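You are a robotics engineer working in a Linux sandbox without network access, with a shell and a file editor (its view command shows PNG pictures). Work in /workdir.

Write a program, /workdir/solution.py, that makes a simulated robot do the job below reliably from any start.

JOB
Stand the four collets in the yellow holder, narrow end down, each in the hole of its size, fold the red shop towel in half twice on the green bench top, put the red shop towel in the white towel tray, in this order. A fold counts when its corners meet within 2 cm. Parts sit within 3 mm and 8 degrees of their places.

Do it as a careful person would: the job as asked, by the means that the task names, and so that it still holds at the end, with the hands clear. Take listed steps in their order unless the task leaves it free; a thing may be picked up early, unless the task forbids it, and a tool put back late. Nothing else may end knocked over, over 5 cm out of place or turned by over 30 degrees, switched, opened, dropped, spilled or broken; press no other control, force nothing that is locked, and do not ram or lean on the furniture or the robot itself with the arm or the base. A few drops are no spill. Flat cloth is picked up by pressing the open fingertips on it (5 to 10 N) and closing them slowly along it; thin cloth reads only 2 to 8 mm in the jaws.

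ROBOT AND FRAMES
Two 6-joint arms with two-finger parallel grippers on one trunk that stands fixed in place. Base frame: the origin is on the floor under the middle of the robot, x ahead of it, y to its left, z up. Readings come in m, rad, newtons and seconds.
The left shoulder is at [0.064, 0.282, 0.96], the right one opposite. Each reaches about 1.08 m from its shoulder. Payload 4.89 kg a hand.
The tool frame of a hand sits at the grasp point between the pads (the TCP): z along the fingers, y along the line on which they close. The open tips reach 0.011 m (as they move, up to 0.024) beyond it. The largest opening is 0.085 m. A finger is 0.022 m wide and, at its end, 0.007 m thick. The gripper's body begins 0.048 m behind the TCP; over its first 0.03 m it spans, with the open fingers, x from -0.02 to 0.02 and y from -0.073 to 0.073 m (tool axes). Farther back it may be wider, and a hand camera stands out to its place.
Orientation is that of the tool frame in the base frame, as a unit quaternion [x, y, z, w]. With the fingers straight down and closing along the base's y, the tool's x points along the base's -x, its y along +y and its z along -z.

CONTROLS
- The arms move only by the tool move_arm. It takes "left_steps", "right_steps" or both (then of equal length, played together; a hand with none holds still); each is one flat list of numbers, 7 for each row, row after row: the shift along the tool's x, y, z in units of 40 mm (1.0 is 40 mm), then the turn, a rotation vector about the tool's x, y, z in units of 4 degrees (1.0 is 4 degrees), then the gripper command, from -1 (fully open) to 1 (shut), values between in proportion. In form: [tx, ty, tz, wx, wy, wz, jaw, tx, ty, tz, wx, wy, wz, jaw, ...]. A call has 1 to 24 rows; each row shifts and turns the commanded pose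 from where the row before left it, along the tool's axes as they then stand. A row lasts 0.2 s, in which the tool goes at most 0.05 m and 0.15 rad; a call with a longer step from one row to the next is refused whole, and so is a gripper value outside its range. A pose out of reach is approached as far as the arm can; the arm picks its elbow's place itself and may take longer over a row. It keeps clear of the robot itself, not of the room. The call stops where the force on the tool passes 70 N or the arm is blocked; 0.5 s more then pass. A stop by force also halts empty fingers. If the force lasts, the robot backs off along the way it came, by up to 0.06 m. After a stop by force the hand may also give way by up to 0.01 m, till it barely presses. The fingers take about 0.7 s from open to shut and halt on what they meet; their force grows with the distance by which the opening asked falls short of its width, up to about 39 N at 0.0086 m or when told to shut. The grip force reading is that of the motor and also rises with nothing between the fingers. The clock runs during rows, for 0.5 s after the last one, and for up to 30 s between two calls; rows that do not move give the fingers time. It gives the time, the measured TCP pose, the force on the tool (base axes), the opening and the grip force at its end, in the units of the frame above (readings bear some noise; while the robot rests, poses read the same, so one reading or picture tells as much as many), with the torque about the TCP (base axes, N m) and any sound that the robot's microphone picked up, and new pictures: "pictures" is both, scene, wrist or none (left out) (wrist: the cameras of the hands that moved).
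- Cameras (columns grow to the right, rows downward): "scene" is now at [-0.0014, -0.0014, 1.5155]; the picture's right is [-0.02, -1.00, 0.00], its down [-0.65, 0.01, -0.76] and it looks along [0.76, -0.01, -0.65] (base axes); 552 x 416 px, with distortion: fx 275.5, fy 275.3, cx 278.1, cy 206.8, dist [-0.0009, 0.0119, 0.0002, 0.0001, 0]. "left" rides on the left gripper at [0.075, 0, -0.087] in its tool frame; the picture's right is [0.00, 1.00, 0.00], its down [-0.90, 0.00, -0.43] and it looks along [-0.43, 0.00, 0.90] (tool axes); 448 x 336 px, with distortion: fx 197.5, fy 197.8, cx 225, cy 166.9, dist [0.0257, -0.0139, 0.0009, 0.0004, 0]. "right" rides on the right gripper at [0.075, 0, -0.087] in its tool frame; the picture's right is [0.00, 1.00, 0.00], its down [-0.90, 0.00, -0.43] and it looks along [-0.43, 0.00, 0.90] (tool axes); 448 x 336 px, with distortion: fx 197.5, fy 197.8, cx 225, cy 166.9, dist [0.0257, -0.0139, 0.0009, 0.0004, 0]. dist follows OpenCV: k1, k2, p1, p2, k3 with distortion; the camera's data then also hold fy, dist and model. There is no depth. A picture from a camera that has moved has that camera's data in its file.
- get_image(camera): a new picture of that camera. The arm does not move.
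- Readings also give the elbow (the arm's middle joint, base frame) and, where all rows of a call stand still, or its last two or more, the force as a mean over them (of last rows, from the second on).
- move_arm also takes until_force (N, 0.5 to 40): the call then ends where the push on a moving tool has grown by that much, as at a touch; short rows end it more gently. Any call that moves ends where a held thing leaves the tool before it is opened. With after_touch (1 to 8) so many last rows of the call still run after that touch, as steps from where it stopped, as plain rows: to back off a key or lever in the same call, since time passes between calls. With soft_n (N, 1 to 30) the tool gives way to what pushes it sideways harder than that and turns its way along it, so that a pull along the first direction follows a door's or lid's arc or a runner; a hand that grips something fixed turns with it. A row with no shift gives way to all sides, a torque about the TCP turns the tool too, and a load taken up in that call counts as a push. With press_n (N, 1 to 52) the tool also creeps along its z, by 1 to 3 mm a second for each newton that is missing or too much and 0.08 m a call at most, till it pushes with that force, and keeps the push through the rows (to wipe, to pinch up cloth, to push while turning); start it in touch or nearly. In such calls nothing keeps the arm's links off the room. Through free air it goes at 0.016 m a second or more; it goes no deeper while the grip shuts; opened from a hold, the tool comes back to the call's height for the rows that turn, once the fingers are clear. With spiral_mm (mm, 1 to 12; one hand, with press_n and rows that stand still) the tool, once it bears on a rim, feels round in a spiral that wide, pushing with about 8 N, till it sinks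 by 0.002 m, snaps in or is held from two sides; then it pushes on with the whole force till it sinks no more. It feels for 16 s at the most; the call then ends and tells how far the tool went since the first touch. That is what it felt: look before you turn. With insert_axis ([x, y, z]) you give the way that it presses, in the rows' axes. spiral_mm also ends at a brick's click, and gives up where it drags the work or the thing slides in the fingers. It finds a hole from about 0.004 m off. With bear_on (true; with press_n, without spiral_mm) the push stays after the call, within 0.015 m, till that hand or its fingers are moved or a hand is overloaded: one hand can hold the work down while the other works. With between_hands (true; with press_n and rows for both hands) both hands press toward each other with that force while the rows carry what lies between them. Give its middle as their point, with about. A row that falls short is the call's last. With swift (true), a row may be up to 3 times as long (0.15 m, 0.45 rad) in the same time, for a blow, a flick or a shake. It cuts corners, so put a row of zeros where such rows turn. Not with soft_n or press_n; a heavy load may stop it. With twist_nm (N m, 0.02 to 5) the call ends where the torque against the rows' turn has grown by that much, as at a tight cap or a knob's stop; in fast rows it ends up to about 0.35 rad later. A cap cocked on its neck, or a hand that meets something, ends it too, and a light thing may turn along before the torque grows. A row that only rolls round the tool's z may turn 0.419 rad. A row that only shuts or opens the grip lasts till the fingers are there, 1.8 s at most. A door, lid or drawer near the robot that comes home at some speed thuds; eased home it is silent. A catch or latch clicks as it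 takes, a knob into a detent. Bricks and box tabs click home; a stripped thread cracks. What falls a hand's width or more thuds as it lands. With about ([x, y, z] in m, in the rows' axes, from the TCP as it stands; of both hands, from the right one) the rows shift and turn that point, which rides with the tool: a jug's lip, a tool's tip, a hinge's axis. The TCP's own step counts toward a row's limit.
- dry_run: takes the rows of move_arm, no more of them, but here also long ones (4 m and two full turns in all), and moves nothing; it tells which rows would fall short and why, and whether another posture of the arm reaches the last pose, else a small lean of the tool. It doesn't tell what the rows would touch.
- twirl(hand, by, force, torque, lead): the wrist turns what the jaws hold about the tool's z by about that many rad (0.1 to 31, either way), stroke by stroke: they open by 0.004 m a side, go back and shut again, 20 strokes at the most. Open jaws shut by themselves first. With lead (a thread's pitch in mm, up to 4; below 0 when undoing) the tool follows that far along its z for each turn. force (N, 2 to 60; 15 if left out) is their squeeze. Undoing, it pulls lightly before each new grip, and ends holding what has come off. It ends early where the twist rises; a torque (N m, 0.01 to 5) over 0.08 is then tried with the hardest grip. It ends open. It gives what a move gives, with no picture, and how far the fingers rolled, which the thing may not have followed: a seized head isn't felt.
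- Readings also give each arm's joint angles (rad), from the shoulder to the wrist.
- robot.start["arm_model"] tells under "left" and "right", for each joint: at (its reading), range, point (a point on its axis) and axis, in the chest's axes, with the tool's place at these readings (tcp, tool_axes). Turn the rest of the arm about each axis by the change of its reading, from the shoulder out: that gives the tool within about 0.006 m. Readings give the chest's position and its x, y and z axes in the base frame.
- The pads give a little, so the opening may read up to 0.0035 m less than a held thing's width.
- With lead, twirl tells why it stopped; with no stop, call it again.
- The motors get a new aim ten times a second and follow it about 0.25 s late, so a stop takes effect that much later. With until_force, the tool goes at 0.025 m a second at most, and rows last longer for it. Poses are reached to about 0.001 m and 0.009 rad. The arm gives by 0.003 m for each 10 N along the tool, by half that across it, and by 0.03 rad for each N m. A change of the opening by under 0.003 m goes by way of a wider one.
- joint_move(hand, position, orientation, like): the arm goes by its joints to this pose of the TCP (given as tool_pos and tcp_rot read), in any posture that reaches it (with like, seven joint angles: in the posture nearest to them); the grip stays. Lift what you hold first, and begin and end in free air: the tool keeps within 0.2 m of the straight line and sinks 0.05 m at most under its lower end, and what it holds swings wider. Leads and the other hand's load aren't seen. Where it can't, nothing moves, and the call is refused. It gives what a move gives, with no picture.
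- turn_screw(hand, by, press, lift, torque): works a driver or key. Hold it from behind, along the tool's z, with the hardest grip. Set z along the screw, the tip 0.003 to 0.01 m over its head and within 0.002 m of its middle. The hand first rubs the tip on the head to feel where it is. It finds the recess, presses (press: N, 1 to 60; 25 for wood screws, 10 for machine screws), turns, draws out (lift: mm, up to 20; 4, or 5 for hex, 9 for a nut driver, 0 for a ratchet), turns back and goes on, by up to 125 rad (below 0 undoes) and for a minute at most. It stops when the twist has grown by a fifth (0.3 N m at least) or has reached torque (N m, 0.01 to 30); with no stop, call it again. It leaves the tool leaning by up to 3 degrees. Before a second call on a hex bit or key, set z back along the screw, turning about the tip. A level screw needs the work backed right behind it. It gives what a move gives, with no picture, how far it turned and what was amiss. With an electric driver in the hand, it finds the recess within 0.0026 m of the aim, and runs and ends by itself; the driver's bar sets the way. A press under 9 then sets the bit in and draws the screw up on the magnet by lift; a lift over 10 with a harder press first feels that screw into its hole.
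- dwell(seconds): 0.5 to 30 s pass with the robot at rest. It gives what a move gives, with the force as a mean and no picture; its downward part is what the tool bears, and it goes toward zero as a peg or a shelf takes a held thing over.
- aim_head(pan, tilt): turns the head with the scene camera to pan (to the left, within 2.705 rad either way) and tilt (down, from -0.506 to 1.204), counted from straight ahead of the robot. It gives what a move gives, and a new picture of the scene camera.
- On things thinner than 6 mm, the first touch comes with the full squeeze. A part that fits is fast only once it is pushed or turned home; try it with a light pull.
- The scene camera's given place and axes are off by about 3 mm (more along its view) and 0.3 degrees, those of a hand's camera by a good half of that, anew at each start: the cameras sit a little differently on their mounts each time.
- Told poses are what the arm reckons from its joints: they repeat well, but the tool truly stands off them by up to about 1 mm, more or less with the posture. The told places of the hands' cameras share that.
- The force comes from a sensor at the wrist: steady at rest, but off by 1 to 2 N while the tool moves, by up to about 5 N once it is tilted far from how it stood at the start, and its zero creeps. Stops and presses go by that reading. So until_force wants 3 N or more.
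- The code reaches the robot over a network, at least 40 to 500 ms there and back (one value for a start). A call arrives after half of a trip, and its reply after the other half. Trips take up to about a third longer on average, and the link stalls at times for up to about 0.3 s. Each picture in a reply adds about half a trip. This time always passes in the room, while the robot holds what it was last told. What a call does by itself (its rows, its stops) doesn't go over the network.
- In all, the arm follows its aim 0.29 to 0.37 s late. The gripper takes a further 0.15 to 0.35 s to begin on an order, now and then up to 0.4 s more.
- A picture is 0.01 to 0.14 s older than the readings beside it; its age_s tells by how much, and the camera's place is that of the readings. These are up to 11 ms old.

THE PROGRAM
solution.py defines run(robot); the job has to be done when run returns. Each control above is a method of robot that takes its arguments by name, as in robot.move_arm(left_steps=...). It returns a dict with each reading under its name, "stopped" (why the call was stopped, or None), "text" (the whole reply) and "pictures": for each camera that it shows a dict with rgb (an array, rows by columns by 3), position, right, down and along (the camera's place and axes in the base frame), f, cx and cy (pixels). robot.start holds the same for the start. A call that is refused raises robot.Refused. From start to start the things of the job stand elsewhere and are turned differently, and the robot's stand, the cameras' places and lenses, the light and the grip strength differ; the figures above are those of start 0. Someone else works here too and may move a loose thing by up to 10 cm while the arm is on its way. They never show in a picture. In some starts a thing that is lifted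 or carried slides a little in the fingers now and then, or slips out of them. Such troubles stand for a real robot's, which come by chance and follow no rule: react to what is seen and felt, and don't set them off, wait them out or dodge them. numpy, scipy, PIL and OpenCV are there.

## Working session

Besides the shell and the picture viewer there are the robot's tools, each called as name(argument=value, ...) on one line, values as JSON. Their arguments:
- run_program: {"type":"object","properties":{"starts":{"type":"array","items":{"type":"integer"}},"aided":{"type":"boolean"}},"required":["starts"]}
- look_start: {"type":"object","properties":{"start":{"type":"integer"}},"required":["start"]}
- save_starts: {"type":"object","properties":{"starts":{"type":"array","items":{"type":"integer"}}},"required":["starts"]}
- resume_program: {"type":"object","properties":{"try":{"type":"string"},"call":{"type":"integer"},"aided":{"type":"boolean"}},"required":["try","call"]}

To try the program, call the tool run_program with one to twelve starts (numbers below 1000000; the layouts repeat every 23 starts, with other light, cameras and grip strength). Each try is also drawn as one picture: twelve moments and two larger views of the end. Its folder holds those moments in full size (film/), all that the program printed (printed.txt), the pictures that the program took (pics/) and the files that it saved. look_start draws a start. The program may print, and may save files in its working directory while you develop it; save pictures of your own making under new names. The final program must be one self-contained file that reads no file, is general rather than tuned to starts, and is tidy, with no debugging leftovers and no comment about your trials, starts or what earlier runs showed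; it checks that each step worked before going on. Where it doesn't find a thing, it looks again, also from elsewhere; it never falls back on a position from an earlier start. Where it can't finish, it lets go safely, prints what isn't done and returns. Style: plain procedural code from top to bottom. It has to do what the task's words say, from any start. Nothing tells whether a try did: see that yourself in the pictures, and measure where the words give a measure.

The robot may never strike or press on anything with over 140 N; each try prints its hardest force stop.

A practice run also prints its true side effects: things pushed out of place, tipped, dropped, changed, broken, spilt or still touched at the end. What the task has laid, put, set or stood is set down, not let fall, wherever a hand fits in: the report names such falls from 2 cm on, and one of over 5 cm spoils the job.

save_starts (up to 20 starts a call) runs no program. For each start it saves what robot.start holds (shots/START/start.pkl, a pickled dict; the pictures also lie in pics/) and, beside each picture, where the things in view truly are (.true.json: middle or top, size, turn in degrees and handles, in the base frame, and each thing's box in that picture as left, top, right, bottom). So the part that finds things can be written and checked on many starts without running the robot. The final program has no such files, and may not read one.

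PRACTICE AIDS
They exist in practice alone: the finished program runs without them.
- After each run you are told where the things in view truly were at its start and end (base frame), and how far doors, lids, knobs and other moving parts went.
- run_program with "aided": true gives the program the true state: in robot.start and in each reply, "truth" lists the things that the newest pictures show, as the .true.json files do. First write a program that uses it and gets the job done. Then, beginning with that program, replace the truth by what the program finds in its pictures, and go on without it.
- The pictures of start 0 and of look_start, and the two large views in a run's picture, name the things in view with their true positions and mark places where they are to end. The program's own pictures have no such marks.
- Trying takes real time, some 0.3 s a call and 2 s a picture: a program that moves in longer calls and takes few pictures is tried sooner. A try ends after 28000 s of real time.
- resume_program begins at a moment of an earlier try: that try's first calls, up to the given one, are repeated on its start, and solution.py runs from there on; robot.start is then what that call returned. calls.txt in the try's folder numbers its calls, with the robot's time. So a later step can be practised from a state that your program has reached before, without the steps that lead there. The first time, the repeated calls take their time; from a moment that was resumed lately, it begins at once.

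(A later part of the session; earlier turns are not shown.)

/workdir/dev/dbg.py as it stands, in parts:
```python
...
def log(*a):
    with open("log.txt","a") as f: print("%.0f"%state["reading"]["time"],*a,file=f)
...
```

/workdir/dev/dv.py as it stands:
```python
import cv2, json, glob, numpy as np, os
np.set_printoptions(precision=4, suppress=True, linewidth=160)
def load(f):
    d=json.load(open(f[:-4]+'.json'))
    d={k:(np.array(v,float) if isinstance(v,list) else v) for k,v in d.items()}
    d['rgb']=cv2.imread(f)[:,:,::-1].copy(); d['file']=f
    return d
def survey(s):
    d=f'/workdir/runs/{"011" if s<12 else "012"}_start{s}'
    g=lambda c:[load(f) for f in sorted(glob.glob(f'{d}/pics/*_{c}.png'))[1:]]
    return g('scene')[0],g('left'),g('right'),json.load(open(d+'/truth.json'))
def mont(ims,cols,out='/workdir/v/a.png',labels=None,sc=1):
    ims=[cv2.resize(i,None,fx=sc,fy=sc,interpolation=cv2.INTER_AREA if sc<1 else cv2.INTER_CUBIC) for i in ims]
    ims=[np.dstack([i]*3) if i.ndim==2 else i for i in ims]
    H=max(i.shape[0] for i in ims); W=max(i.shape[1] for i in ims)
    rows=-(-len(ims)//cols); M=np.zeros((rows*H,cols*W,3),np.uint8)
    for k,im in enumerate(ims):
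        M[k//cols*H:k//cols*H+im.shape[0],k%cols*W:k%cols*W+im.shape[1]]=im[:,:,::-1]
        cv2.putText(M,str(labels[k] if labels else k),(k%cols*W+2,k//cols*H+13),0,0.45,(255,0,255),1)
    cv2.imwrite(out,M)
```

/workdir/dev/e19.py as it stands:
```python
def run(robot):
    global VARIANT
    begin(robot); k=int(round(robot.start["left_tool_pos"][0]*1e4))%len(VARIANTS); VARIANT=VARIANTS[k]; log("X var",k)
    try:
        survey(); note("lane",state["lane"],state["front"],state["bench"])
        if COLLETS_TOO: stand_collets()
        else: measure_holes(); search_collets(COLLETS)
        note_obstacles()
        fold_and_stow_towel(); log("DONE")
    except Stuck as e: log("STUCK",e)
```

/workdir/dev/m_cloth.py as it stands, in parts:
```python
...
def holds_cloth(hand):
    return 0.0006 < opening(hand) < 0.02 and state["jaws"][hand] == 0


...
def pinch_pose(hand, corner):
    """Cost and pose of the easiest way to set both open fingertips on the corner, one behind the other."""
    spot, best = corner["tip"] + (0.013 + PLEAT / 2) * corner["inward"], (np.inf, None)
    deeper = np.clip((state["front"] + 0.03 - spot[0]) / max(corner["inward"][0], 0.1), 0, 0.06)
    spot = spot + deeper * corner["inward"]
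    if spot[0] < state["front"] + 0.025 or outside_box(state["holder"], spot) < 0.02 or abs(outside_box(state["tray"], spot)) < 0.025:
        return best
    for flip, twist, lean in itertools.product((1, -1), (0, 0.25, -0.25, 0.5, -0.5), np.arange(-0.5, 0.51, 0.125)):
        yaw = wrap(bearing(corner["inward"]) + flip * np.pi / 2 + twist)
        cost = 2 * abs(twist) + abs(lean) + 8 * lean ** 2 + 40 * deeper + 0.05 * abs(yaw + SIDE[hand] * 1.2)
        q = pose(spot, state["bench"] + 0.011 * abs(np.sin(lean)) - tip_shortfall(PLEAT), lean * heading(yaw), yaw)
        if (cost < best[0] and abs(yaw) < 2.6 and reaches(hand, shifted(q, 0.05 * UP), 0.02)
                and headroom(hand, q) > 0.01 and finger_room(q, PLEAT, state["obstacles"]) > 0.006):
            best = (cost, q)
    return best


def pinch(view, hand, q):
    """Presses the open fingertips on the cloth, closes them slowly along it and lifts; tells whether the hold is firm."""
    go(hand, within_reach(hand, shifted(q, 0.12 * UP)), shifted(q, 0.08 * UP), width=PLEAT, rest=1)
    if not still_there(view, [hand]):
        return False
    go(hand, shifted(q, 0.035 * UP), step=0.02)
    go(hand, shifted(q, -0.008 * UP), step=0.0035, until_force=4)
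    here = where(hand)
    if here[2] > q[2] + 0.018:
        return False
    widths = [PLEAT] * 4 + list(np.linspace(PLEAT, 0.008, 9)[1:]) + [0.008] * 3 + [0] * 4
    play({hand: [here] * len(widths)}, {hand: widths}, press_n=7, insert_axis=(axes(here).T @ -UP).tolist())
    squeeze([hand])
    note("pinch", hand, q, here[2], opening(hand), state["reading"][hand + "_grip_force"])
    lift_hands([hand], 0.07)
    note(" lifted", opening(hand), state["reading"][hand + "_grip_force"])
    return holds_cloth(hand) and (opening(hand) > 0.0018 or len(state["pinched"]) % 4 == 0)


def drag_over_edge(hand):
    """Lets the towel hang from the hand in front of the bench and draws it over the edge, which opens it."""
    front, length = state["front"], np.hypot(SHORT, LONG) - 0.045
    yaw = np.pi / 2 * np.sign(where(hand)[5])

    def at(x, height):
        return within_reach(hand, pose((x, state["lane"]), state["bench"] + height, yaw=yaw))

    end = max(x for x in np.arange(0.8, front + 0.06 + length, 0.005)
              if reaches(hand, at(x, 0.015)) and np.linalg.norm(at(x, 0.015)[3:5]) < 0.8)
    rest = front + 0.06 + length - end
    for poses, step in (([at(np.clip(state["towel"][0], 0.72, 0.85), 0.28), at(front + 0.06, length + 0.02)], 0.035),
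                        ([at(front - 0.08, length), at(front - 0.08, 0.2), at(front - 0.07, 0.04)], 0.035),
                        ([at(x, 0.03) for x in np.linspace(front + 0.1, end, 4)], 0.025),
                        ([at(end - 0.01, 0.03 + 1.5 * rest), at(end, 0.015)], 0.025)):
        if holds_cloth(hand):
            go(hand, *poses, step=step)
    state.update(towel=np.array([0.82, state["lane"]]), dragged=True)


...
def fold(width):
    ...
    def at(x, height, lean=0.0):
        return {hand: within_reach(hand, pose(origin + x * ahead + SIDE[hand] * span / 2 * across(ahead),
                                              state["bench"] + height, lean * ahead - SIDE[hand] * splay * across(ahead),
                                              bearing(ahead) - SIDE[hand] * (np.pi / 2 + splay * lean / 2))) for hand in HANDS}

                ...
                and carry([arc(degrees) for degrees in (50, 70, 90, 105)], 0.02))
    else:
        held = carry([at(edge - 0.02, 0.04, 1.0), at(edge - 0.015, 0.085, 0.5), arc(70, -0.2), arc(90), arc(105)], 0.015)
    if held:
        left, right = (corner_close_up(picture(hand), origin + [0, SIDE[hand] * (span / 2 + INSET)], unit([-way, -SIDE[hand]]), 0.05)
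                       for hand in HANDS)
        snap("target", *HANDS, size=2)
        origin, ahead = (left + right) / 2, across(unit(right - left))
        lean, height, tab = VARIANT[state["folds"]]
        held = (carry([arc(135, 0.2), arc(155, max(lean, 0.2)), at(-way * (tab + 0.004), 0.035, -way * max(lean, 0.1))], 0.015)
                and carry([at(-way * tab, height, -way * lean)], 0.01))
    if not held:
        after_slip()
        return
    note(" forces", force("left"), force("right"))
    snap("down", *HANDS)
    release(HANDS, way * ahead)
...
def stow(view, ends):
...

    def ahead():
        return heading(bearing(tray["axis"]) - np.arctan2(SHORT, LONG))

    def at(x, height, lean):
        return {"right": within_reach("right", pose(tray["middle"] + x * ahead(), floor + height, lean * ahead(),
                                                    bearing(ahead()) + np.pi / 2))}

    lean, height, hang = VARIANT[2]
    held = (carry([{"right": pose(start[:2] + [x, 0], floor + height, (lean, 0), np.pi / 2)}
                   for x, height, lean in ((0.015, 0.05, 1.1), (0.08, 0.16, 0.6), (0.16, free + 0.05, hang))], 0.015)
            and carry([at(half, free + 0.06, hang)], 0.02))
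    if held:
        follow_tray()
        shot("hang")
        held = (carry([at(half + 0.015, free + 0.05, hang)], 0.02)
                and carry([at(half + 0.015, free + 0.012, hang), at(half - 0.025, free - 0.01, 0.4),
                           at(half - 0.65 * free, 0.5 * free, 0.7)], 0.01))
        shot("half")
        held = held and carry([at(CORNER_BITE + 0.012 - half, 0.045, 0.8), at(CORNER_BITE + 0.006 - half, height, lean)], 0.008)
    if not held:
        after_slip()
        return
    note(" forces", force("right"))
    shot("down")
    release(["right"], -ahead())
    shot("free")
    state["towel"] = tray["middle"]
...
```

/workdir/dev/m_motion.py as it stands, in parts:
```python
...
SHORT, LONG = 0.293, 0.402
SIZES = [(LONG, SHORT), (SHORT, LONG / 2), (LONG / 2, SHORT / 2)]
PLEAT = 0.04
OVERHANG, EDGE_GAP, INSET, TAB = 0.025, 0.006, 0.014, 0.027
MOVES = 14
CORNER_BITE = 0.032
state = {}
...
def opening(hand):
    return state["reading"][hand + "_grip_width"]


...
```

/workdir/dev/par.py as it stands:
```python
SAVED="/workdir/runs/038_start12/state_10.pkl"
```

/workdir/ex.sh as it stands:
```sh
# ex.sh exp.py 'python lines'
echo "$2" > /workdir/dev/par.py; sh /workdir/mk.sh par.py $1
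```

```bash
cd /workdir && python3 - <<'P'
import re
p='dev/m_cloth.py'; s=open(p).read()
s=s.replace('''lean, height, tab = VARIANT[state["folds"]]''','''lean, height, tab = (0.25, 0.024, 0.028) if state["folds"] else (0, 0.016, 0.03)''')
s=s.replace('''    lean, height, hang = VARIANT[2]
''','')
s=s.replace("(0.16, free + 0.05, hang))]","(0.16, free + 0.05, 0.15))]").replace("at(half, free + 0.06, hang)","at(half, free + 0.06)").replace("at(half + 0.015, free + 0.05, hang)","at(half + 0.015, free + 0.05)").replace("at(half + 0.015, free + 0.012, hang)","at(half + 0.015, free + 0.012)")
s=s.replace("    def at(x, height, lean):\n        return {\"right\"","    def at(x, height, lean=0.15):\n        return {\"right\"")
s=s.replace("at(CORNER_BITE + 0.006 - half, height, lean)","at(CORNER_BITE + 0.006 - half, 0.02, 0.7)")
s=s.replace('(0.013 + PLEAT / 2) * corner["inward"]','PLEAT_INSET * corner["inward"]').replace("np.hypot(SHORT, LONG) - 0.045","np.hypot(SHORT, LONG) - PLEAT_INSET - 0.012")
s=s.replace('''    return holds_cloth(hand) and (opening(hand) > 0.0018 or len(state["pinched"]) % 4 == 0)''','''    firm = opening(hand) > 0.0018 and state["reading"][hand + "_grip_force"] > 10
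    return holds_cloth(hand) and (firm or len(state["pinched"]) % 4 == 0)''')
open(p,'w').write(s)
p='dev/m_motion.py'; s=open(p).read()
s=s.replace("PLEAT = 0.04\n","PLEAT, PLEAT_INSET = 0.048, 0.046\n").replace("OVERHANG, EDGE_GAP, INSET, TAB = 0.025, 0.006, 0.014, 0.027","OVERHANG, EDGE_GAP, INSET = 0.025, 0.006, 0.014").replace("MOVES = 14","MOVES = 16")
open(p,'w').write(s)
p='dev/e19.py'; s=open(p).read()
s=s.replace("global VARIANT\n","global VARIANT\n").replace('VARIANT=VARIANTS[k]; log("X var",k)','globals().update(VARIANTS[k]); log("X var",k)').replace("    global VARIANT\n","")
open(p,'w').write(s)
P
sh ex.sh e19.py 'COLLETS_TOO=False; VARIANTS=[dict(PLEAT=0.048,PLEAT_INSET=0.046),dict(PLEAT=0.055,PLEAT_INSET=0.065)]'; sh S.sh 038 | cut -c1-700; nproc
```

```text
038_start1 X var 0 V01@27 pinchr1.9/41 V02@44 V03@55 free(2,5) V04@91(2,5) [5 7 0.98 0.0228] V05@102(3,4) [6 5 0.97 0.0246] V06@113(4,4) [5 4 0.98 0.0267] jaws(6,5) down(42) free(14) V07@148(14) [11 4 0.97 0.0265] V08@159(13) [10 4 0.97 0.0288] V09@170(13) [10 4 0.96 0.0281] jaws(10) follow [-0.003 0.002] 0.0 5134.0 hang(8) half(8) down(8) free(14) V10@212(14) [13 3 0.98 0.0276] DONE t 389
038_start2 X var 2 V01@44 pinchr2.0/38 V02@61 V03@72 free(12,9) V04@108(12,9) [7 10 0.97 0.0204] V05@119(13,10) [8 10 0.96 0.0176] V06@130(13,8) [7 9 0.96 0.0194] jaws(17,9) down(52) free(16) V07@165(16) [12 4 0.96 0.108] V08@176(16) [11 2 0.96 0.0781] V09@187(16) [10 3 0.97 0.0544] jaws(17) follow [-0.001 0. ] 0.0 5101.0 hang(14) half(14) down(14) free(12) V10@229(12) [14 6 0.96 0.0214] DONE t 423
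038_start3 X var 1 V01@28 pinchr2.5/40 V02@45 V03@56 free(4,6) V04@92(4,6) [0 7 0.98 0.034] V05@103(4,6) [1 4 0.98 0.0362] V06@114(4,6) [3 5 0.97 0.0315] jaws(7,5) down(46) free(13) V07@146(13) [8 4 0.97 0.0392] V08@157(13) [9 -0 0.97 0.0404] V09@168(12) [10 -0 0.97 0.0333] jaws(13) follow [-0.001 -0.001] 0.0 5037.0 hang(10) half(11) down(10) free(15) V10@210(15) [8 3 0.96 0.0362] DONE t 398
038_start5 X var 2 V01@25 pinchl3.2/22 V02@42 pinchl2.5/16 V03@59 pinchr3.2/18 V04@76 pinchl2.5/18 V05@93 V06@104 free(4,10) V07@140(4,10) [6 8 0.97 0.0342] V08@151(4,10) [8 7 0.96 0.0296] V09@162(4,11) [7 6 0.97 0.0263] jaws(4,14) down(44) free(18) V10@197(18) [10 7 0.96 0.143] V11@208(17) [11 4 0.96 0.084] V12@219(16) [11 3 0.96 0.0577] jaws(15) follow [0.001 0.003] 0.0 3569.0 hang(14) half(13) down(13) free(17) V13@260(17) [11 5 0.96 0.0404] DONE t 548
038_start6 X var 2 V01@29 pinchl2.9/5 V02@49 V03@60 free(8,8) V04@96(8,8) [6 10 0.96 0.024] V05@107(9,8) [9 9 0.95 0.023] V06@118(10,8) [8 7 0.96 0.0241] jaws(10,8) down(48) free(10) V07@150(10) [10 5 0.96 0.0355] V08@161(10) [9 4 0.96 0.0328] V09@172(10) [8 3 0.98 0.0259] jaws(11) follow [-0.001 0.003] 0.0 4580.0 hang(8) half(8) down(9) free(10) V10@213(10) [11 5 0.96 0.0302] DONE t 390
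038_start7 X var 2 V01@28 pinchr1.9/37 V02@45 V03@56 free(6,5) V04@92(6,5) [5 8 0.96 0.0218] V05@103(7,5) [6 5 0.96 0.025] V06@114(7,5) [5 4 0.96 0.0276] jaws(8,5) down(50) free(9) V07@146(9) [7 3 0.97 0.0253] V08@157(9) [6 3 0.96 0.0239] V09@168(9) [7 3 0.97 0.0216] jaws(9) follow [0.001 0.004] 0.0 4082.0 hang(8) half(8) down(8) free(8) V10@210(8) [8 2 0.97 0.023] DONE t 415
038_start8 X var 0 V01@25 pinchr2.3/20 V02@42 V03@53 free(9,3) V04@92(9,3) [4 7 0.98 0.0235] V05@103(9,4) [6 8 0.96 0.0321] V06@114(9,4) [5 6 0.97 0.0269] jaws(10,4) down(51) free(21) V07@149(21) [8 5 0.97 0.035] V08@160(19) [10 2 0.97 0.0283] V09@171(17) [9 2 0.97 0.0251] jaws(13) follow [-0.002 0.002] 0.0 4637.0 hang(8) half(8) down(7) free(19) V10@216(19) [16 6 0.95 0.024] DONE t 455
038_start10 X var 0 V01@25 pinchr0.0/9 V02@38 pinchr2.1/15 V03@58 pinchr2.3/19 V04@75 V05@86 free(5,4) V06@122(5,4) [5 7 0.98 0.0318] V07@133(4,4) [5 7 0.98 0.0319] V08@144(4,4) [6 6 0.98 0.0334] jaws(4,4) down(49) free(10) V09@176(10) [8 4 0.99 0.0278] V10@187(10) [10 3 0.98 0.0284] V11@198(10) [9 4 0.98 0.0288] jaws(9) follow [-0.001 0. ] 0.0 5885.0 hang(8) half(8) down(8) free(12) V12@240(12) [16 1 0.96 0.0306] DONE t 448
038_start12 X var 0 V01@26 pinchl3.2/15 V02@46 V03@57 free(14,9) V04@93(14,9) [4 9 0.97 0.0447] V05@104(14,7) [6 7 0.96 0.0505] V06@115(14,7) [7 6 0.97 0.0533] jaws(17,7) down(46) free(24) V07@150(24) [10 5 0.95 0.114] V08@161(24) [8 4 0.96 0.113] V09@172(24) [7 3 0.97 0.0543] jaws(18) follow [-0.002 0. ] 0.0 4809.0 hang(16) half(14) down(15) free(22) V10@214(22) [10 4 0.96 0.0323] DONE t 388
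038_start13 X var 1 V01@28 pinchr2.0/26 !!100:slip STUCK cannot see the towel t 121
038_start18 X var 1 V01@26 pinchr2.4/26 V02@43 V03@54 free(11,5) V04@90(11,5) [5 7 0.97 0.116] V05@101(13,4) [9 6 0.95 0.0982] V06@112(14,3) [7 5 0.96 0.0985] jaws(19,3) down(50) free(25) V07@147(25) [10 6 0.96 0.0524] V08@158(24) [10 5 0.95 0.0621] V09@169(23) [8 5 0.95 0.104] jaws(22) follow [-0.004 0.003] 0.0 5097.0 hang(20) half(20) down(19) free(25) V10@214(25) [11 10 0.92 0.0295] DONE t 473
038_start22 X var 1 V01@27 pinchr2.4/35 V02@44 pinchr2.0/38 V03@61 V04@72 free(8,8) V05@111(8,8) [5 11 0.96 0.0345] V06@122(6,7) [7 10 0.95 0.038] V07@133(7,6) [9 8 0.95 0.0436] jaws(8,7) down(44) free(15) V08@168(15) [13 5 0.94 0.0328] V09@179(16) [11 5 0.94 0.0291] V10@190(15) [11 4 0.96 0.0369] jaws(15) follow [-0.002 0.001] 0.0 5327.0 hang(9) half(10) down(11) free(16) V11@232(16) [13 4 0.97 0.0232] DONE t 497
2
```

run_program(starts=[0,1,2,3,4,5,8,9,12,13,18,20], aided=true)

```text
start 0: the program ran to its end; ended at 630 s after 330 calls; force stops 0; side effects: none; picture: runs/041_start0/film.png
truly, at the start (base frame, m): large collet middle [0.672, 0.079, 0.763], turned 126.0 degrees; medium collet middle [0.766, 0.313, 0.76], turned 34.0 degrees; small collet middle [0.831, 0.218, 0.757], turned -157.0 degrees; tiny collet middle [0.978, 0.296, 0.756], turned 134.0 degrees; red shop towel middle [0.849, -0.184, 0.755], its own corners [[0.825, -0.226, 0.741], [0.932, -0.284, 0.773], [0.964, -0.197, 0.741], [0.773, -0.032, 0.741]], 32% lying open; green bench top top [0.97, -0.15, 0.74], turned -90.0 degrees
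truly, at the end (base frame, m): large collet middle [0.672, 0.079, 0.763], turned 126.0 degrees; red shop towel middle [0.799, -0.088, 0.742], its own corners [[0.65, 0.009, 0.744], [0.938, 0.013, 0.754], [0.95, 0.004, 0.741], [0.655, 0.01, 0.741]], 51% lying open; green bench top top [0.97, -0.15, 0.74], turned -90.0 degrees; white towel tray middle [0.87, -0.479, 0.755], turned -59.0 degrees

start 1: the program ran to its end; ended at 538 s after 274 calls; force stops 0; side effects: none; picture: runs/041_start1/film.png
truly, at the start (base frame, m): large collet middle [0.742, 0.373, 0.763], turned -153.0 degrees; medium collet middle [0.937, 0.158, 0.76], turned -174.0 degrees; small collet middle [0.744, 0.462, 0.757], turned -78.0 degrees; tiny collet middle [0.67, 0.219, 0.756], turned 106.0 degrees; red shop towel middle [0.872, -0.086, 0.76], its own corners [[0.856, -0.143, 0.741], [0.96, -0.179, 0.777], [0.938, -0.047, 0.741], [0.765, 0.034, 0.741]], 29% lying open; green bench top top [0.97, -0.05, 0.74], turned -90.0 degrees; white towel tray top [0.913, -0.442, 0.744], turned -68.0 degrees
truly, at the end (base frame, m): large collet middle [0.742, 0.373, 0.763], turned -153.0 degrees; medium collet middle [0.937, 0.158, 0.76], turned -174.0 degrees; small collet middle [0.744, 0.462, 0.757], turned -78.0 degrees; tiny collet middle [0.67, 0.219, 0.756], turned 106.0 degrees; red shop towel middle [0.913, -0.441, 0.747], its own corners [[0.801, -0.412, 0.752], [0.794, -0.405, 0.745], [0.795, -0.41, 0.747], [0.798, -0.406, 0.75]], 27% lying open; green bench top top [0.97, -0.05, 0.74], turned -90.0 degrees; white towel tray top [0.913, -0.442, 0.744], turned -68.0 degrees; white towel tray middle [0.913, -0.442, 0.755], turned -68.0 degrees

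start 2: the program ran to its end; ended at 422 s after 226 calls; force stops 0; side effects: none; picture: runs/041_start2/film.png
truly, at the start (base frame, m): large collet middle [0.735, 0.329, 0.763], turned 173.0 degrees; medium collet middle [0.792, 0.28, 0.76], turned 0.0 degrees; small collet middle [0.981, 0.243, 0.757], turned 69.0 degrees; tiny collet middle [0.68, 0.241, 0.756], turned 36.0 degrees; red shop towel middle [0.838, -0.085, 0.759], its own corners [[0.827, -0.133, 0.741], [0.937, -0.163, 0.776], [0.943, -0.059, 0.741], [0.713, 0.004, 0.741]], 29% lying open; green bench top top [0.97, -0.1, 0.74], turned -90.0 degrees; white towel tray top [0.914, -0.459, 0.744], turned -72.0 degrees
truly, at the end (base frame, m): large collet middle [0.735, 0.329, 0.763], turned 173.0 degrees; medium collet middle [0.792, 0.28, 0.76], turned 0.0 degrees; small collet middle [0.981, 0.243, 0.757], turned 69.0 degrees; tiny collet middle [0.68, 0.241, 0.756], turned 36.0 degrees; red shop towel middle [0.91, -0.461, 0.748], its own corners [[0.796, -0.416, 0.748], [0.797, -0.411, 0.746], [0.804, -0.409, 0.745], [0.802, -0.42, 0.75]], 27% lying open; green bench top top [0.97, -0.1, 0.74], turned -90.0 degrees; white towel tray top [0.914, -0.459, 0.744], turned -72.0 degrees; white towel tray middle [0.914, -0.459, 0.755], turned -72.0 degrees

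start 3: the program ran to its end; ended at 697 s after 280 calls; force stops 0; side effects: none; picture: runs/041_start3/film.png
truly, at the start (base frame, m): large collet middle [0.64, 0.268, 0.763], turned 144.0 degrees; medium collet middle [0.68, 0.47, 0.76], turned 31.0 degrees; small collet middle [0.866, 0.35, 0.757], turned 71.0 degrees; tiny collet middle [0.781, 0.49, 0.756], turned -66.0 degrees; red shop towel middle [0.887, 0.006, 0.758], its own corners [[0.89, -0.04, 0.741], [1.006, -0.044, 0.776], [1.001, 0.052, 0.741], [0.746, 0.094, 0.741]], 30% lying open; green bench top top [0.97, 0.0, 0.74], turned -90.0 degrees; white towel tray top [0.853, -0.293, 0.744], turned -106.0 degrees
truly, at the end (base frame, m): small collet middle [0.866, 0.35, 0.757], turned 71.0 degrees; red shop towel middle [0.906, 0.05, 0.744], its own corners [[0.846, -0.151, 0.741], [0.662, 0.071, 0.743], [0.906, 0.168, 0.741], [1.032, 0.064, 0.743]], 73% lying open; green bench top top [0.97, 0.0, 0.74], turned -90.0 degrees; white towel tray top [0.853, -0.293, 0.744], turned -106.0 degrees; white towel tray middle [0.853, -0.293, 0.755], turned -106.0 degrees

start 4: the program ran to its end; ended at 414 s after 226 calls; force stops 0; side effects: none; picture: runs/041_start4/film.png
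truly, at the start (base frame, m): large collet middle [0.953, 0.338, 0.763], turned 123.0 degrees; medium collet middle [0.664, 0.223, 0.76], turned 87.0 degrees; small collet middle [0.686, 0.345, 0.757], turned -26.0 degrees; tiny collet middle [0.783, 0.457, 0.756], turned -26.0 degrees; red shop towel middle [0.886, 0.016, 0.758], its own corners [[0.871, -0.033, 0.741], [1.0, -0.047, 0.776], [0.964, 0.003, 0.741], [0.779, 0.109, 0.741]], 29% lying open; green bench top top [0.97, -0.05, 0.74], turned -90.0 degrees; white towel tray top [0.869, -0.45, 0.744], turned -85.0 degrees
truly, at the end (base frame, m): large collet middle [0.953, 0.338, 0.763], turned 123.0 degrees; medium collet middle [0.664, 0.223, 0.76], turned 87.0 degrees; small collet middle [0.686, 0.345, 0.757], turned -26.0 degrees; tiny collet middle [0.783, 0.457, 0.756], turned -26.0 degrees; red shop towel middle [0.862, -0.446, 0.748], its own corners [[0.765, -0.387, 0.751], [0.758, -0.38, 0.745], [0.758, -0.38, 0.747], [0.759, -0.383, 0.749]], 26% lying open; green bench top top [0.97, -0.05, 0.74], turned -90.0 degrees; white towel tray top [0.869, -0.45, 0.744], turned -85.0 degrees; white towel tray middle [0.869, -0.45, 0.755], turned -85.0 degrees

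start 5: the program ran to its end; ended at 780 s after 305 calls; force stops 0; side effects: none; picture: runs/041_start5/film.png
truly, at the start (base frame, m): large collet middle [0.929, 0.417, 0.763], turned 61.0 degrees; medium collet middle [0.966, 0.35, 0.76], turned 91.0 degrees; small collet middle [0.701, 0.311, 0.757], turned -153.0 degrees; tiny collet middle [0.849, 0.327, 0.756], turned -30.0 degrees; red shop towel middle [0.947, 0.004, 0.76], its own corners [[0.93, -0.048, 0.741], [1.032, -0.095, 0.777], [0.982, -0.041, 0.769], [0.861, 0.135, 0.741]], 25% lying open; green bench top top [0.97, -0.05, 0.74], turned -90.0 degrees; white towel tray top [0.783, -0.327, 0.744], turned -92.0 degrees; white towel tray middle [0.783, -0.327, 0.755], turned -92.0 degrees
truly, at the end (base frame, m): small collet middle [0.701, 0.311, 0.757], turned -153.0 degrees; tiny collet middle [0.849, 0.327, 0.756], turned -30.0 degrees; red shop towel middle [0.775, -0.035, 0.744], its own corners [[0.837, 0.153, 0.75], [0.643, 0.151, 0.741], [0.659, -0.113, 0.745], [0.814, -0.156, 0.749]], 69% lying open; green bench top top [0.97, -0.05, 0.74], turned -90.0 degrees; white towel tray top [0.783, -0.327, 0.744], turned -92.0 degrees; white towel tray middle [0.783, -0.327, 0.755], turned -92.0 degrees

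start 8: the program ran to its end; ended at 445 s after 213 calls; force stops 0; side effects: none; picture: runs/041_start8/film.png
truly, at the start (base frame, m): large collet middle [0.677, 0.367, 0.763], turned 39.0 degrees; medium collet middle [0.729, 0.215, 0.76], turned 24.0 degrees; small collet middle [0.808, 0.223, 0.757], turned 10.0 degrees; tiny collet middle [0.957, 0.249, 0.756], turned -8.0 degrees; red shop towel middle [0.945, -0.097, 0.758], its own corners [[0.952, -0.149, 0.741], [1.063, -0.152, 0.776], [0.997, -0.083, 0.741], [0.791, -0.042, 0.741]], 27% lying open; white towel tray top [0.787, -0.479, 0.744], turned -90.0 degrees
truly, at the end (base frame, m): large collet middle [0.677, 0.367, 0.763], turned 39.0 degrees; medium collet middle [0.729, 0.215, 0.76], turned 24.0 degrees; small collet middle [0.808, 0.223, 0.757], turned 10.0 degrees; tiny collet middle [0.957, 0.249, 0.756], turned -8.0 degrees; red shop towel middle [0.783, -0.48, 0.748], its own corners [[0.692, -0.399, 0.749], [0.694, -0.397, 0.746], [0.697, -0.396, 0.745], [0.695, -0.404, 0.75]], 26% lying open; green bench top top [0.97, -0.15, 0.74], turned -90.0 degrees; white towel tray top [0.787, -0.479, 0.744], turned -90.0 degrees; white towel tray middle [0.787, -0.479, 0.755], turned -90.0 degrees

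start 9: the program ran to its end; ended at 411 s after 227 calls; force stops 0; side effects: none; picture: runs/041_start9/film.png
truly, at the start (base frame, m): large collet middle [0.827, 0.424, 0.763], turned 132.0 degrees; medium collet middle [0.733, 0.582, 0.76], turned -113.0 degrees; small collet middle [0.661, 0.385, 0.757], turned 69.0 degrees; tiny collet middle [0.981, 0.372, 0.756], turned 125.0 degrees; red shop towel middle [0.878, 0.044, 0.757], its own corners [[0.86, -0.007, 0.741], [0.94, -0.068, 0.753], [0.976, 0.08, 0.741], [0.827, 0.178, 0.741]], 33% lying open; green bench top top [0.97, 0.05, 0.74], turned -90.0 degrees; white towel tray top [0.851, -0.362, 0.744], turned -84.0 degrees
truly, at the end (base frame, m): large collet middle [0.827, 0.424, 0.763], turned 132.0 degrees; medium collet middle [0.733, 0.582, 0.76], turned -113.0 degrees; small collet middle [0.661, 0.385, 0.757], turned 69.0 degrees; tiny collet middle [0.981, 0.372, 0.756], turned 125.0 degrees; red shop towel middle [0.851, -0.361, 0.748], its own corners [[0.749, -0.302, 0.754], [0.754, -0.292, 0.748], [0.751, -0.296, 0.748], [0.747, -0.296, 0.749]], 25% lying open; green bench top top [0.97, 0.05, 0.74], turned -90.0 degrees; white towel tray top [0.851, -0.362, 0.744], turned -84.0 degrees; white towel tray middle [0.851, -0.362, 0.755], turned -84.0 degrees

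start 12: the program ran to its end; ended at 388 s after 213 calls; force stops 0; side effects: none; picture: runs/041_start12/film.png
truly, at the start (base frame, m): large collet middle [0.751, 0.486, 0.763], turned -48.0 degrees; medium collet middle [0.882, 0.31, 0.76], turned -160.0 degrees; small collet middle [0.829, 0.375, 0.757], turned -20.0 degrees; red shop towel middle [0.869, 0.034, 0.758], its own corners [[0.85, -0.016, 0.741], [0.944, -0.085, 0.775], [0.957, 0.022, 0.741], [0.748, 0.162, 0.741]], 27% lying open; green bench top top [0.97, -0.05, 0.74], turned -90.0 degrees; white towel tray top [0.938, -0.407, 0.744], turned -108.0 degrees
truly, at the end (base frame, m): large collet middle [0.751, 0.486, 0.763], turned -48.0 degrees; medium collet middle [0.882, 0.31, 0.76], turned -160.0 degrees; small collet middle [0.829, 0.375, 0.757], turned -20.0 degrees; tiny collet middle [0.848, 0.181, 0.756], turned -123.0 degrees; red shop towel middle [0.938, -0.403, 0.748], its own corners [[0.861, -0.309, 0.75], [0.866, -0.299, 0.747], [0.865, -0.304, 0.745], [0.875, -0.315, 0.751]], 27% lying open; green bench top top [0.97, -0.05, 0.74], turned -90.0 degrees; white towel tray top [0.938, -0.407, 0.744], turned -108.0 degrees; white towel tray middle [0.938, -0.407, 0.755], turned -108.0 degrees

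start 13: the program ran to its end; ended at 784 s after 299 calls; force stops 0; side effects: none; picture: runs/041_start13/film.png
truly, at the start (base frame, m): large collet middle [0.932, 0.243, 0.763], turned -145.0 degrees; medium collet middle [0.801, 0.274, 0.76], turned -90.0 degrees; small collet middle [0.796, 0.355, 0.757], turned -126.0 degrees; tiny collet middle [0.711, 0.323, 0.756], turned 5.0 degrees; red shop towel middle [0.952, -0.097, 0.758], its own corners [[0.932, -0.147, 0.741], [1.036, -0.187, 0.776], [1.064, -0.088, 0.741], [0.845, 0.009, 0.741]], 31% lying open; green bench top top [0.97, -0.1, 0.74], turned -90.0 degrees; white towel tray top [0.819, -0.473, 0.744], turned -117.0 degrees
truly, at the end (base frame, m): large collet middle [0.932, 0.243, 0.763], turned -145.0 degrees; red shop towel middle [0.797, -0.062, 0.742], its own corners [[0.62, -0.08, 0.751], [0.842, 0.111, 0.742], [0.842, 0.107, 0.741], [0.624, -0.09, 0.741]], 52% lying open; green bench top top [0.97, -0.1, 0.74], turned -90.0 degrees; white towel tray middle [0.819, -0.473, 0.755], turned -117.0 degrees

start 18: the program ran to its end; ended at 464 s after 211 calls; force stops 0; side effects: none; picture: runs/041_start18/film.png
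truly, at the start (base frame, m): large collet middle [0.757, 0.229, 0.763], turned 123.0 degrees; medium collet middle [0.926, 0.413, 0.76], turned 175.0 degrees; small collet middle [0.778, 0.498, 0.757], turned -77.0 degrees; tiny collet middle [0.732, 0.347, 0.756], turned 135.0 degrees; red shop towel middle [0.915, -0.02, 0.757], its own corners [[0.912, -0.066, 0.741], [1.027, -0.073, 0.777], [1.039, 0.062, 0.741], [0.775, 0.072, 0.741]], 34% lying open; white towel tray top [0.817, -0.337, 0.744], turned -115.0 degrees; white towel tray middle [0.817, -0.337, 0.755], turned -115.0 degrees
truly, at the end (base frame, m): large collet middle [0.757, 0.229, 0.763], turned 123.0 degrees; medium collet middle [0.926, 0.413, 0.76], turned 175.0 degrees; small collet middle [0.778, 0.498, 0.757], turned -77.0 degrees; tiny collet middle [0.732, 0.347, 0.756], turned 135.0 degrees; red shop towel middle [0.807, -0.333, 0.751], its own corners [[0.764, -0.223, 0.748], [0.762, -0.222, 0.747], [0.762, -0.221, 0.745], [0.768, -0.233, 0.75]], 26% lying open; green bench top top [0.97, 0.0, 0.74], turned -90.0 degrees; white towel tray top [0.817, -0.337, 0.744], turned -115.0 degrees; white towel tray middle [0.817, -0.337, 0.755], turned -115.0 degrees

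start 20: the program ran to its end; ended at 469 s after 228 calls; force stops 0; side effects: none; picture: runs/041_start20/film.png
truly, at the start (base frame, m): large collet middle [0.794, 0.436, 0.763], turned 134.0 degrees; medium collet middle [0.756, 0.316, 0.76], turned 79.0 degrees; small collet middle [0.894, 0.323, 0.757], turned -140.0 degrees; tiny collet middle [0.693, 0.493, 0.756], turned -129.0 degrees; red shop towel middle [0.88, 0.026, 0.756], its own corners [[0.865, -0.017, 0.741], [0.968, -0.067, 0.776], [0.996, 0.022, 0.741], [0.806, 0.141, 0.741]], 31% lying open; green bench top top [0.97, -0.05, 0.74], turned -90.0 degrees; white towel tray top [0.909, -0.337, 0.744], turned -113.0 degrees
truly, at the end (base frame, m): large collet middle [0.794, 0.436, 0.763], turned 134.0 degrees; medium collet middle [0.756, 0.316, 0.76], turned 79.0 degrees; small collet middle [0.894, 0.323, 0.757], turned -140.0 degrees; tiny collet middle [0.693, 0.493, 0.756], turned -129.0 degrees; red shop towel middle [0.909, -0.334, 0.748], its own corners [[0.851, -0.228, 0.749], [0.848, -0.225, 0.747], [0.851, -0.223, 0.745], [0.855, -0.239, 0.757]], 27% lying open; green bench top top [0.97, -0.05, 0.74], turned -90.0 degrees; white towel tray top [0.909, -0.337, 0.744], turned -113.0 degrees; white towel tray middle [0.909, -0.337, 0.755], turned -113.0 degrees
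```

```bash
cd /workdir; sh S.sh 041 | sed 's/@[0-9]*//g' | cut -c1-900
```

```text
041_start0 X var 1 V01 pinchr2.0/24 V02 pinchr2.4/21 V03 V04 free(10,27) V05(10,27) [6 5 0.96 0.0986] V06(11,25) [5 5 0.97 0.0327] V07(10,25) [6 7 0.96 0.0492] jaws(18,25) V08 [5 16 0.90 0.27] V09 [5 13 0.91 0.329] V10 [5 14 0.92 0.238] follow [0.001 0.001] 0.0 3358.0 V11 [47 67 0.78 0.439] pinchr2.0/10 V12 pinchr2.4/27 V13 V14 free(7,20) V15(7,20) [3 7 0.96 0.0349] V16(6,20) [3 4 0.97 0.0377] STUCK the towel does not stay folded t 630
041_start1 X var 1 V01 pinchr1.9/38 V02 pinchr2.3/32 V03 pinchl2.3/32 V04 V05 pinchl2.3/38 V06 V07 free(9,4) V08(9,4) [5 5 0.98 0.0253] V09(8,3) [4 2 0.99 0.0221] V10(8,4) [3 4 0.99 0.0303] jaws(6,4) down(49) free(10) V11(10) [10 3 0.98 0.0218] V12(10) [10 4 0.97 0.0247] V13(9) [10 3 0.98 0.0335] jaws(7) follow [-0.003 0.002] 0.0 4990.0 hang(5) half(5) down(5) free(12) V14(12) [13 3 0.98 0.0233] DONE t 538
041_start2 X var 0 V01 pinchr2.4/32 V02 V03 free(4,12) V04(4,12) [0 8 0.98 0.022] V05(5,12) [4 9 0.97 0.0205] V06(4,12) [6 9 0.95 0.02] jaws(6,12) down(51) free(16) V07(16) [11 5 0.96 0.0614] V08(16) [12 4 0.96 0.0403] V09(15) [11 3 0.97 0.0326] jaws(17) follow [-0.002 0. ] 0.0 5290.0 hang(17) half(17) down(18) free(12) V10(12) [15 6 0.95 0.019] DONE t 421
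041_start3 X var 1 V01 pinchr2.5/34 V02 pinchr2.2/33 V03 pinchl2.5/32 V04 V05 pinchl2.5/28 V06 pinchl2.2/40 V07 pinchr2.2/27 V08 pinchl2.5/37 V09 V10 pinchl2.2/39 V11 pinchl2.5/31 V12 V13 pinchl2.2/37 V14 pinchl2.5/30 V15 pinchr2.2/44 V16 pinchl2.5/40 STUCK the towel does not stay folded t 697
041_start4 X var 1 V01 pinchl2.4/25 V02 pinchr2.4/26 V03 V04 free(14,5) V05(14,5) [4 10 0.97 0.0353] V06(15,5) [5 9 0.96 0.0309] V07(14,5) [5 9 0.96 0.0338] jaws(15,5) down(54) free(8) V08(8) [10 2 0.97 0.0392] V09(8) [10 3 0.96 0.0319] V10(8) [8 3 0.97 0.0391] jaws(9) follow [0.001 0.003] 0.0 4140.0 hang(5) half(6) down(7) free(12) V11(12) [10 -0 0.97 0.0335] DONE t 414
041_start5 X var 1 V01 pinchl3.2/8 V02 pinchl6.5/6 V03 pinchl2.5/16 V04 pinchl2.1/19 !!224:slip V05 pinchl2.5/22 V06 pinchl6.8/3 V07 pinchl2.5/22 V08 V09 !!451:slip V10 pinchl2.5/20 V11 pinchr2.1/15 V12 pinchl2.5/20 V13 pinchr2.1/18 V14 pinchl2.5/17 V15 pinchr2.5/18 V16 STUCK the towel does not stay folded t 780
041_start8 X var 0 V01 pinchr2.3/14 V02 V03 free(4,9) V04(4,9) [1 10 0.97 0.0261] V05(4,9) [4 10 0.96 0.0261] V06(5,9) [5 9 0.96 0.0284] jaws(8,9) down(52) free(12) V07(12) [9 4 0.96 0.0392] V08(12) [10 2 0.97 0.0325] V09(11) [7 -0 0.99 0.0329] jaws(15) follow [-0.001 0.002] 0.0 4794.0 hang(11) half(12) down(12) free(10) V10(10) [13 4 0.96 0.023] DONE t 444
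041_start9 X var 0 V01 pinchl2.0/36 V02 pinchr2.4/28 V03 V04 free(7,7) V05(7,7) [2 9 0.98 0.0209] V06(6,7) [4 8 0.97 0.0198] V07(6,6) [6 7 0.97 0.0294] jaws(6,6) down(45) free(13) V08(13) [8 6 0.96 0.0276] V09(13) [9 5 0.96 0.0216] V10(13) [11 4 0.96 0.0282] jaws(15) follow [-0.001 0.001] 0.0 5178.0 hang(14) half(15) down(14) free(13) V11(13) [14 0 0.96 0.0252] DONE t 411
041_start12 X var 1 V01 pinchl8.0/5 V02 V03 free(10,6) V04(10,6) [6 8 0.96 0.0811] V05(16,6) [9 5 0.96 0.0758] V06(18,6) [9 5 0.96 0.0495] jaws(18,5) down(49) free(16) V07(16) [8 6 0.95 0.074] V08(15) [10 4 0.95 0.0656] V09(14) [7 6 0.95 0.0673] jaws(14) follow [-0.002 0. ] -5.5511e-17 4716.0 hang(13) half(14) down(14) free(19) V10(19) [11 6 0.95 0.0307] DONE t 388
041_start13 X var 1 V01 pinchr2.3/21 V02 pinchr1.6/22 V03 pinchr2.3/26 V04 pinchl2.0/22 V05 pinchr2.3/23 V06 pinchl6.5/3 V07 pinchr2.3/24 V08 V09 pinchl2.3/25 V10 pinchr2.0/24 V11 pinchr2.0/20 V12 pinchr2.9/25 V13 pinchl2.3/24 V14 V15 free(15,5) V16(15,5) [8 12 0.96 0.0296] STUCK the towel does not stay folded t 784
041_start18 X var 0 V01 pinchr2.4/22 V02 V03 free(8,4) V04(8,4) [5 8 0.97 0.0228] V05(8,4) [7 7 0.96 0.0195] V06(9,3) [3 8 0.97 0.0172] jaws(11,3) down(53) free(12) V07(12) [8 4 0.97 0.0952] V08(11) [9 4 0.96 0.0638] V09(11) [7 3 0.97 0.0778] jaws(9) follow [-0.001 -0. ] 0.0 4648.0 hang(10) half(9) down(9) free(14) V10(14) [10 7 0.90 0.0564] DONE t 463
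041_start20 X var 0 V01 pinchr1.9/17 V02 pinchl2.3/18 V03 V04 free(5,6) V05(5,6) [4 9 0.97 0.0249] V06(5,5) [5 8 0.96 0.0298] V07(6,5) [5 7 0.97 0.0284] jaws(8,5) down(51) free(15) V08(15) [9 1 0.98 0.0235] V09(14) [8 1 0.98 0.0236] V10(15) [12 2 0.97 0.0293] jaws(13) follow [-0.005 0.002] 0.0 5135.0 hang(9) half(9) down(9) !!452:short[0.009] !!453:short[0.05] free(20) V11(20) [13 6 0.96 0.046] DONE t 469
```

```bash
cd /workdir && grep '!!' runs/041_start20/log.txt; grep -n '!!' runs/041_start5/log.txt | cut -c1-250; tail -5 runs/041_start20/calls.txt | cut -c1-300; cat dev/ovs.py; python3 dev/ovs.py 0.42 041_start3 041_start5 041_start13 041_start0
```

```text
452   !! None [0.009] [[ 0.857 -0.248  0.777  0.354 -0.6    0.532]] gap 0.005
453   !! None [0.05] [[ 0.857 -0.248  0.777  0.354 -0.6    0.532]] gap 0.005
18:224   !! stopped in row 7 left hand: the held thing left the tool; the commanded p [0.275] [[ 0.815 -0.013  0.948  0.128 -0.048 -1.427]] gap 0.343
34:451   !! stopped in row 8 left hand: the held thing left the tool; the commanded p [0.165 0.165] [[ 0.573  0.13   0.916  0.883 -0.078 -1.605] [ 0.573 -0.127  0.915  0.88   0.076  1.601]] gap 0.180
224 461.6 s move_arm
225 461.8 s get_image
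226 465.5 s move_arm
227 469.0 s move_arm
228 469.2 s get_image
import sys; sys.path.insert(0,'/workdir/dev')
from dv import *
# ovs.py scale run [run...] : one row a try
rows=[]
for r in sys.argv[2:]:
    for d in sorted(glob.glob(f'/workdir/runs/{r}*' if '_' not in r else f'/workdir/runs/{r}'),key=lambda d:int(d.split('start')[-1])):
        rows.append((d.split('start')[-1],sorted(glob.glob(d+'/ov_*.png'))))
n=max(len(f) for _,f in rows); ims=[];lab=[]
cols=min(n,int(2000/(360*float(sys.argv[1]))))
for s,fs in rows:
    for k in range(-(-len(fs)//cols)*cols):
        ims.append(cv2.imread(fs[k])[:,:,::-1] if k<len(fs) else np.zeros((8,8,3),np.uint8)); lab.append(s+' '+os.path.basename(fs[k])[3:-4] if k<len(fs) else '')
mont(ims,cols,labels=lab,sc=float(sys.argv[1]))
```

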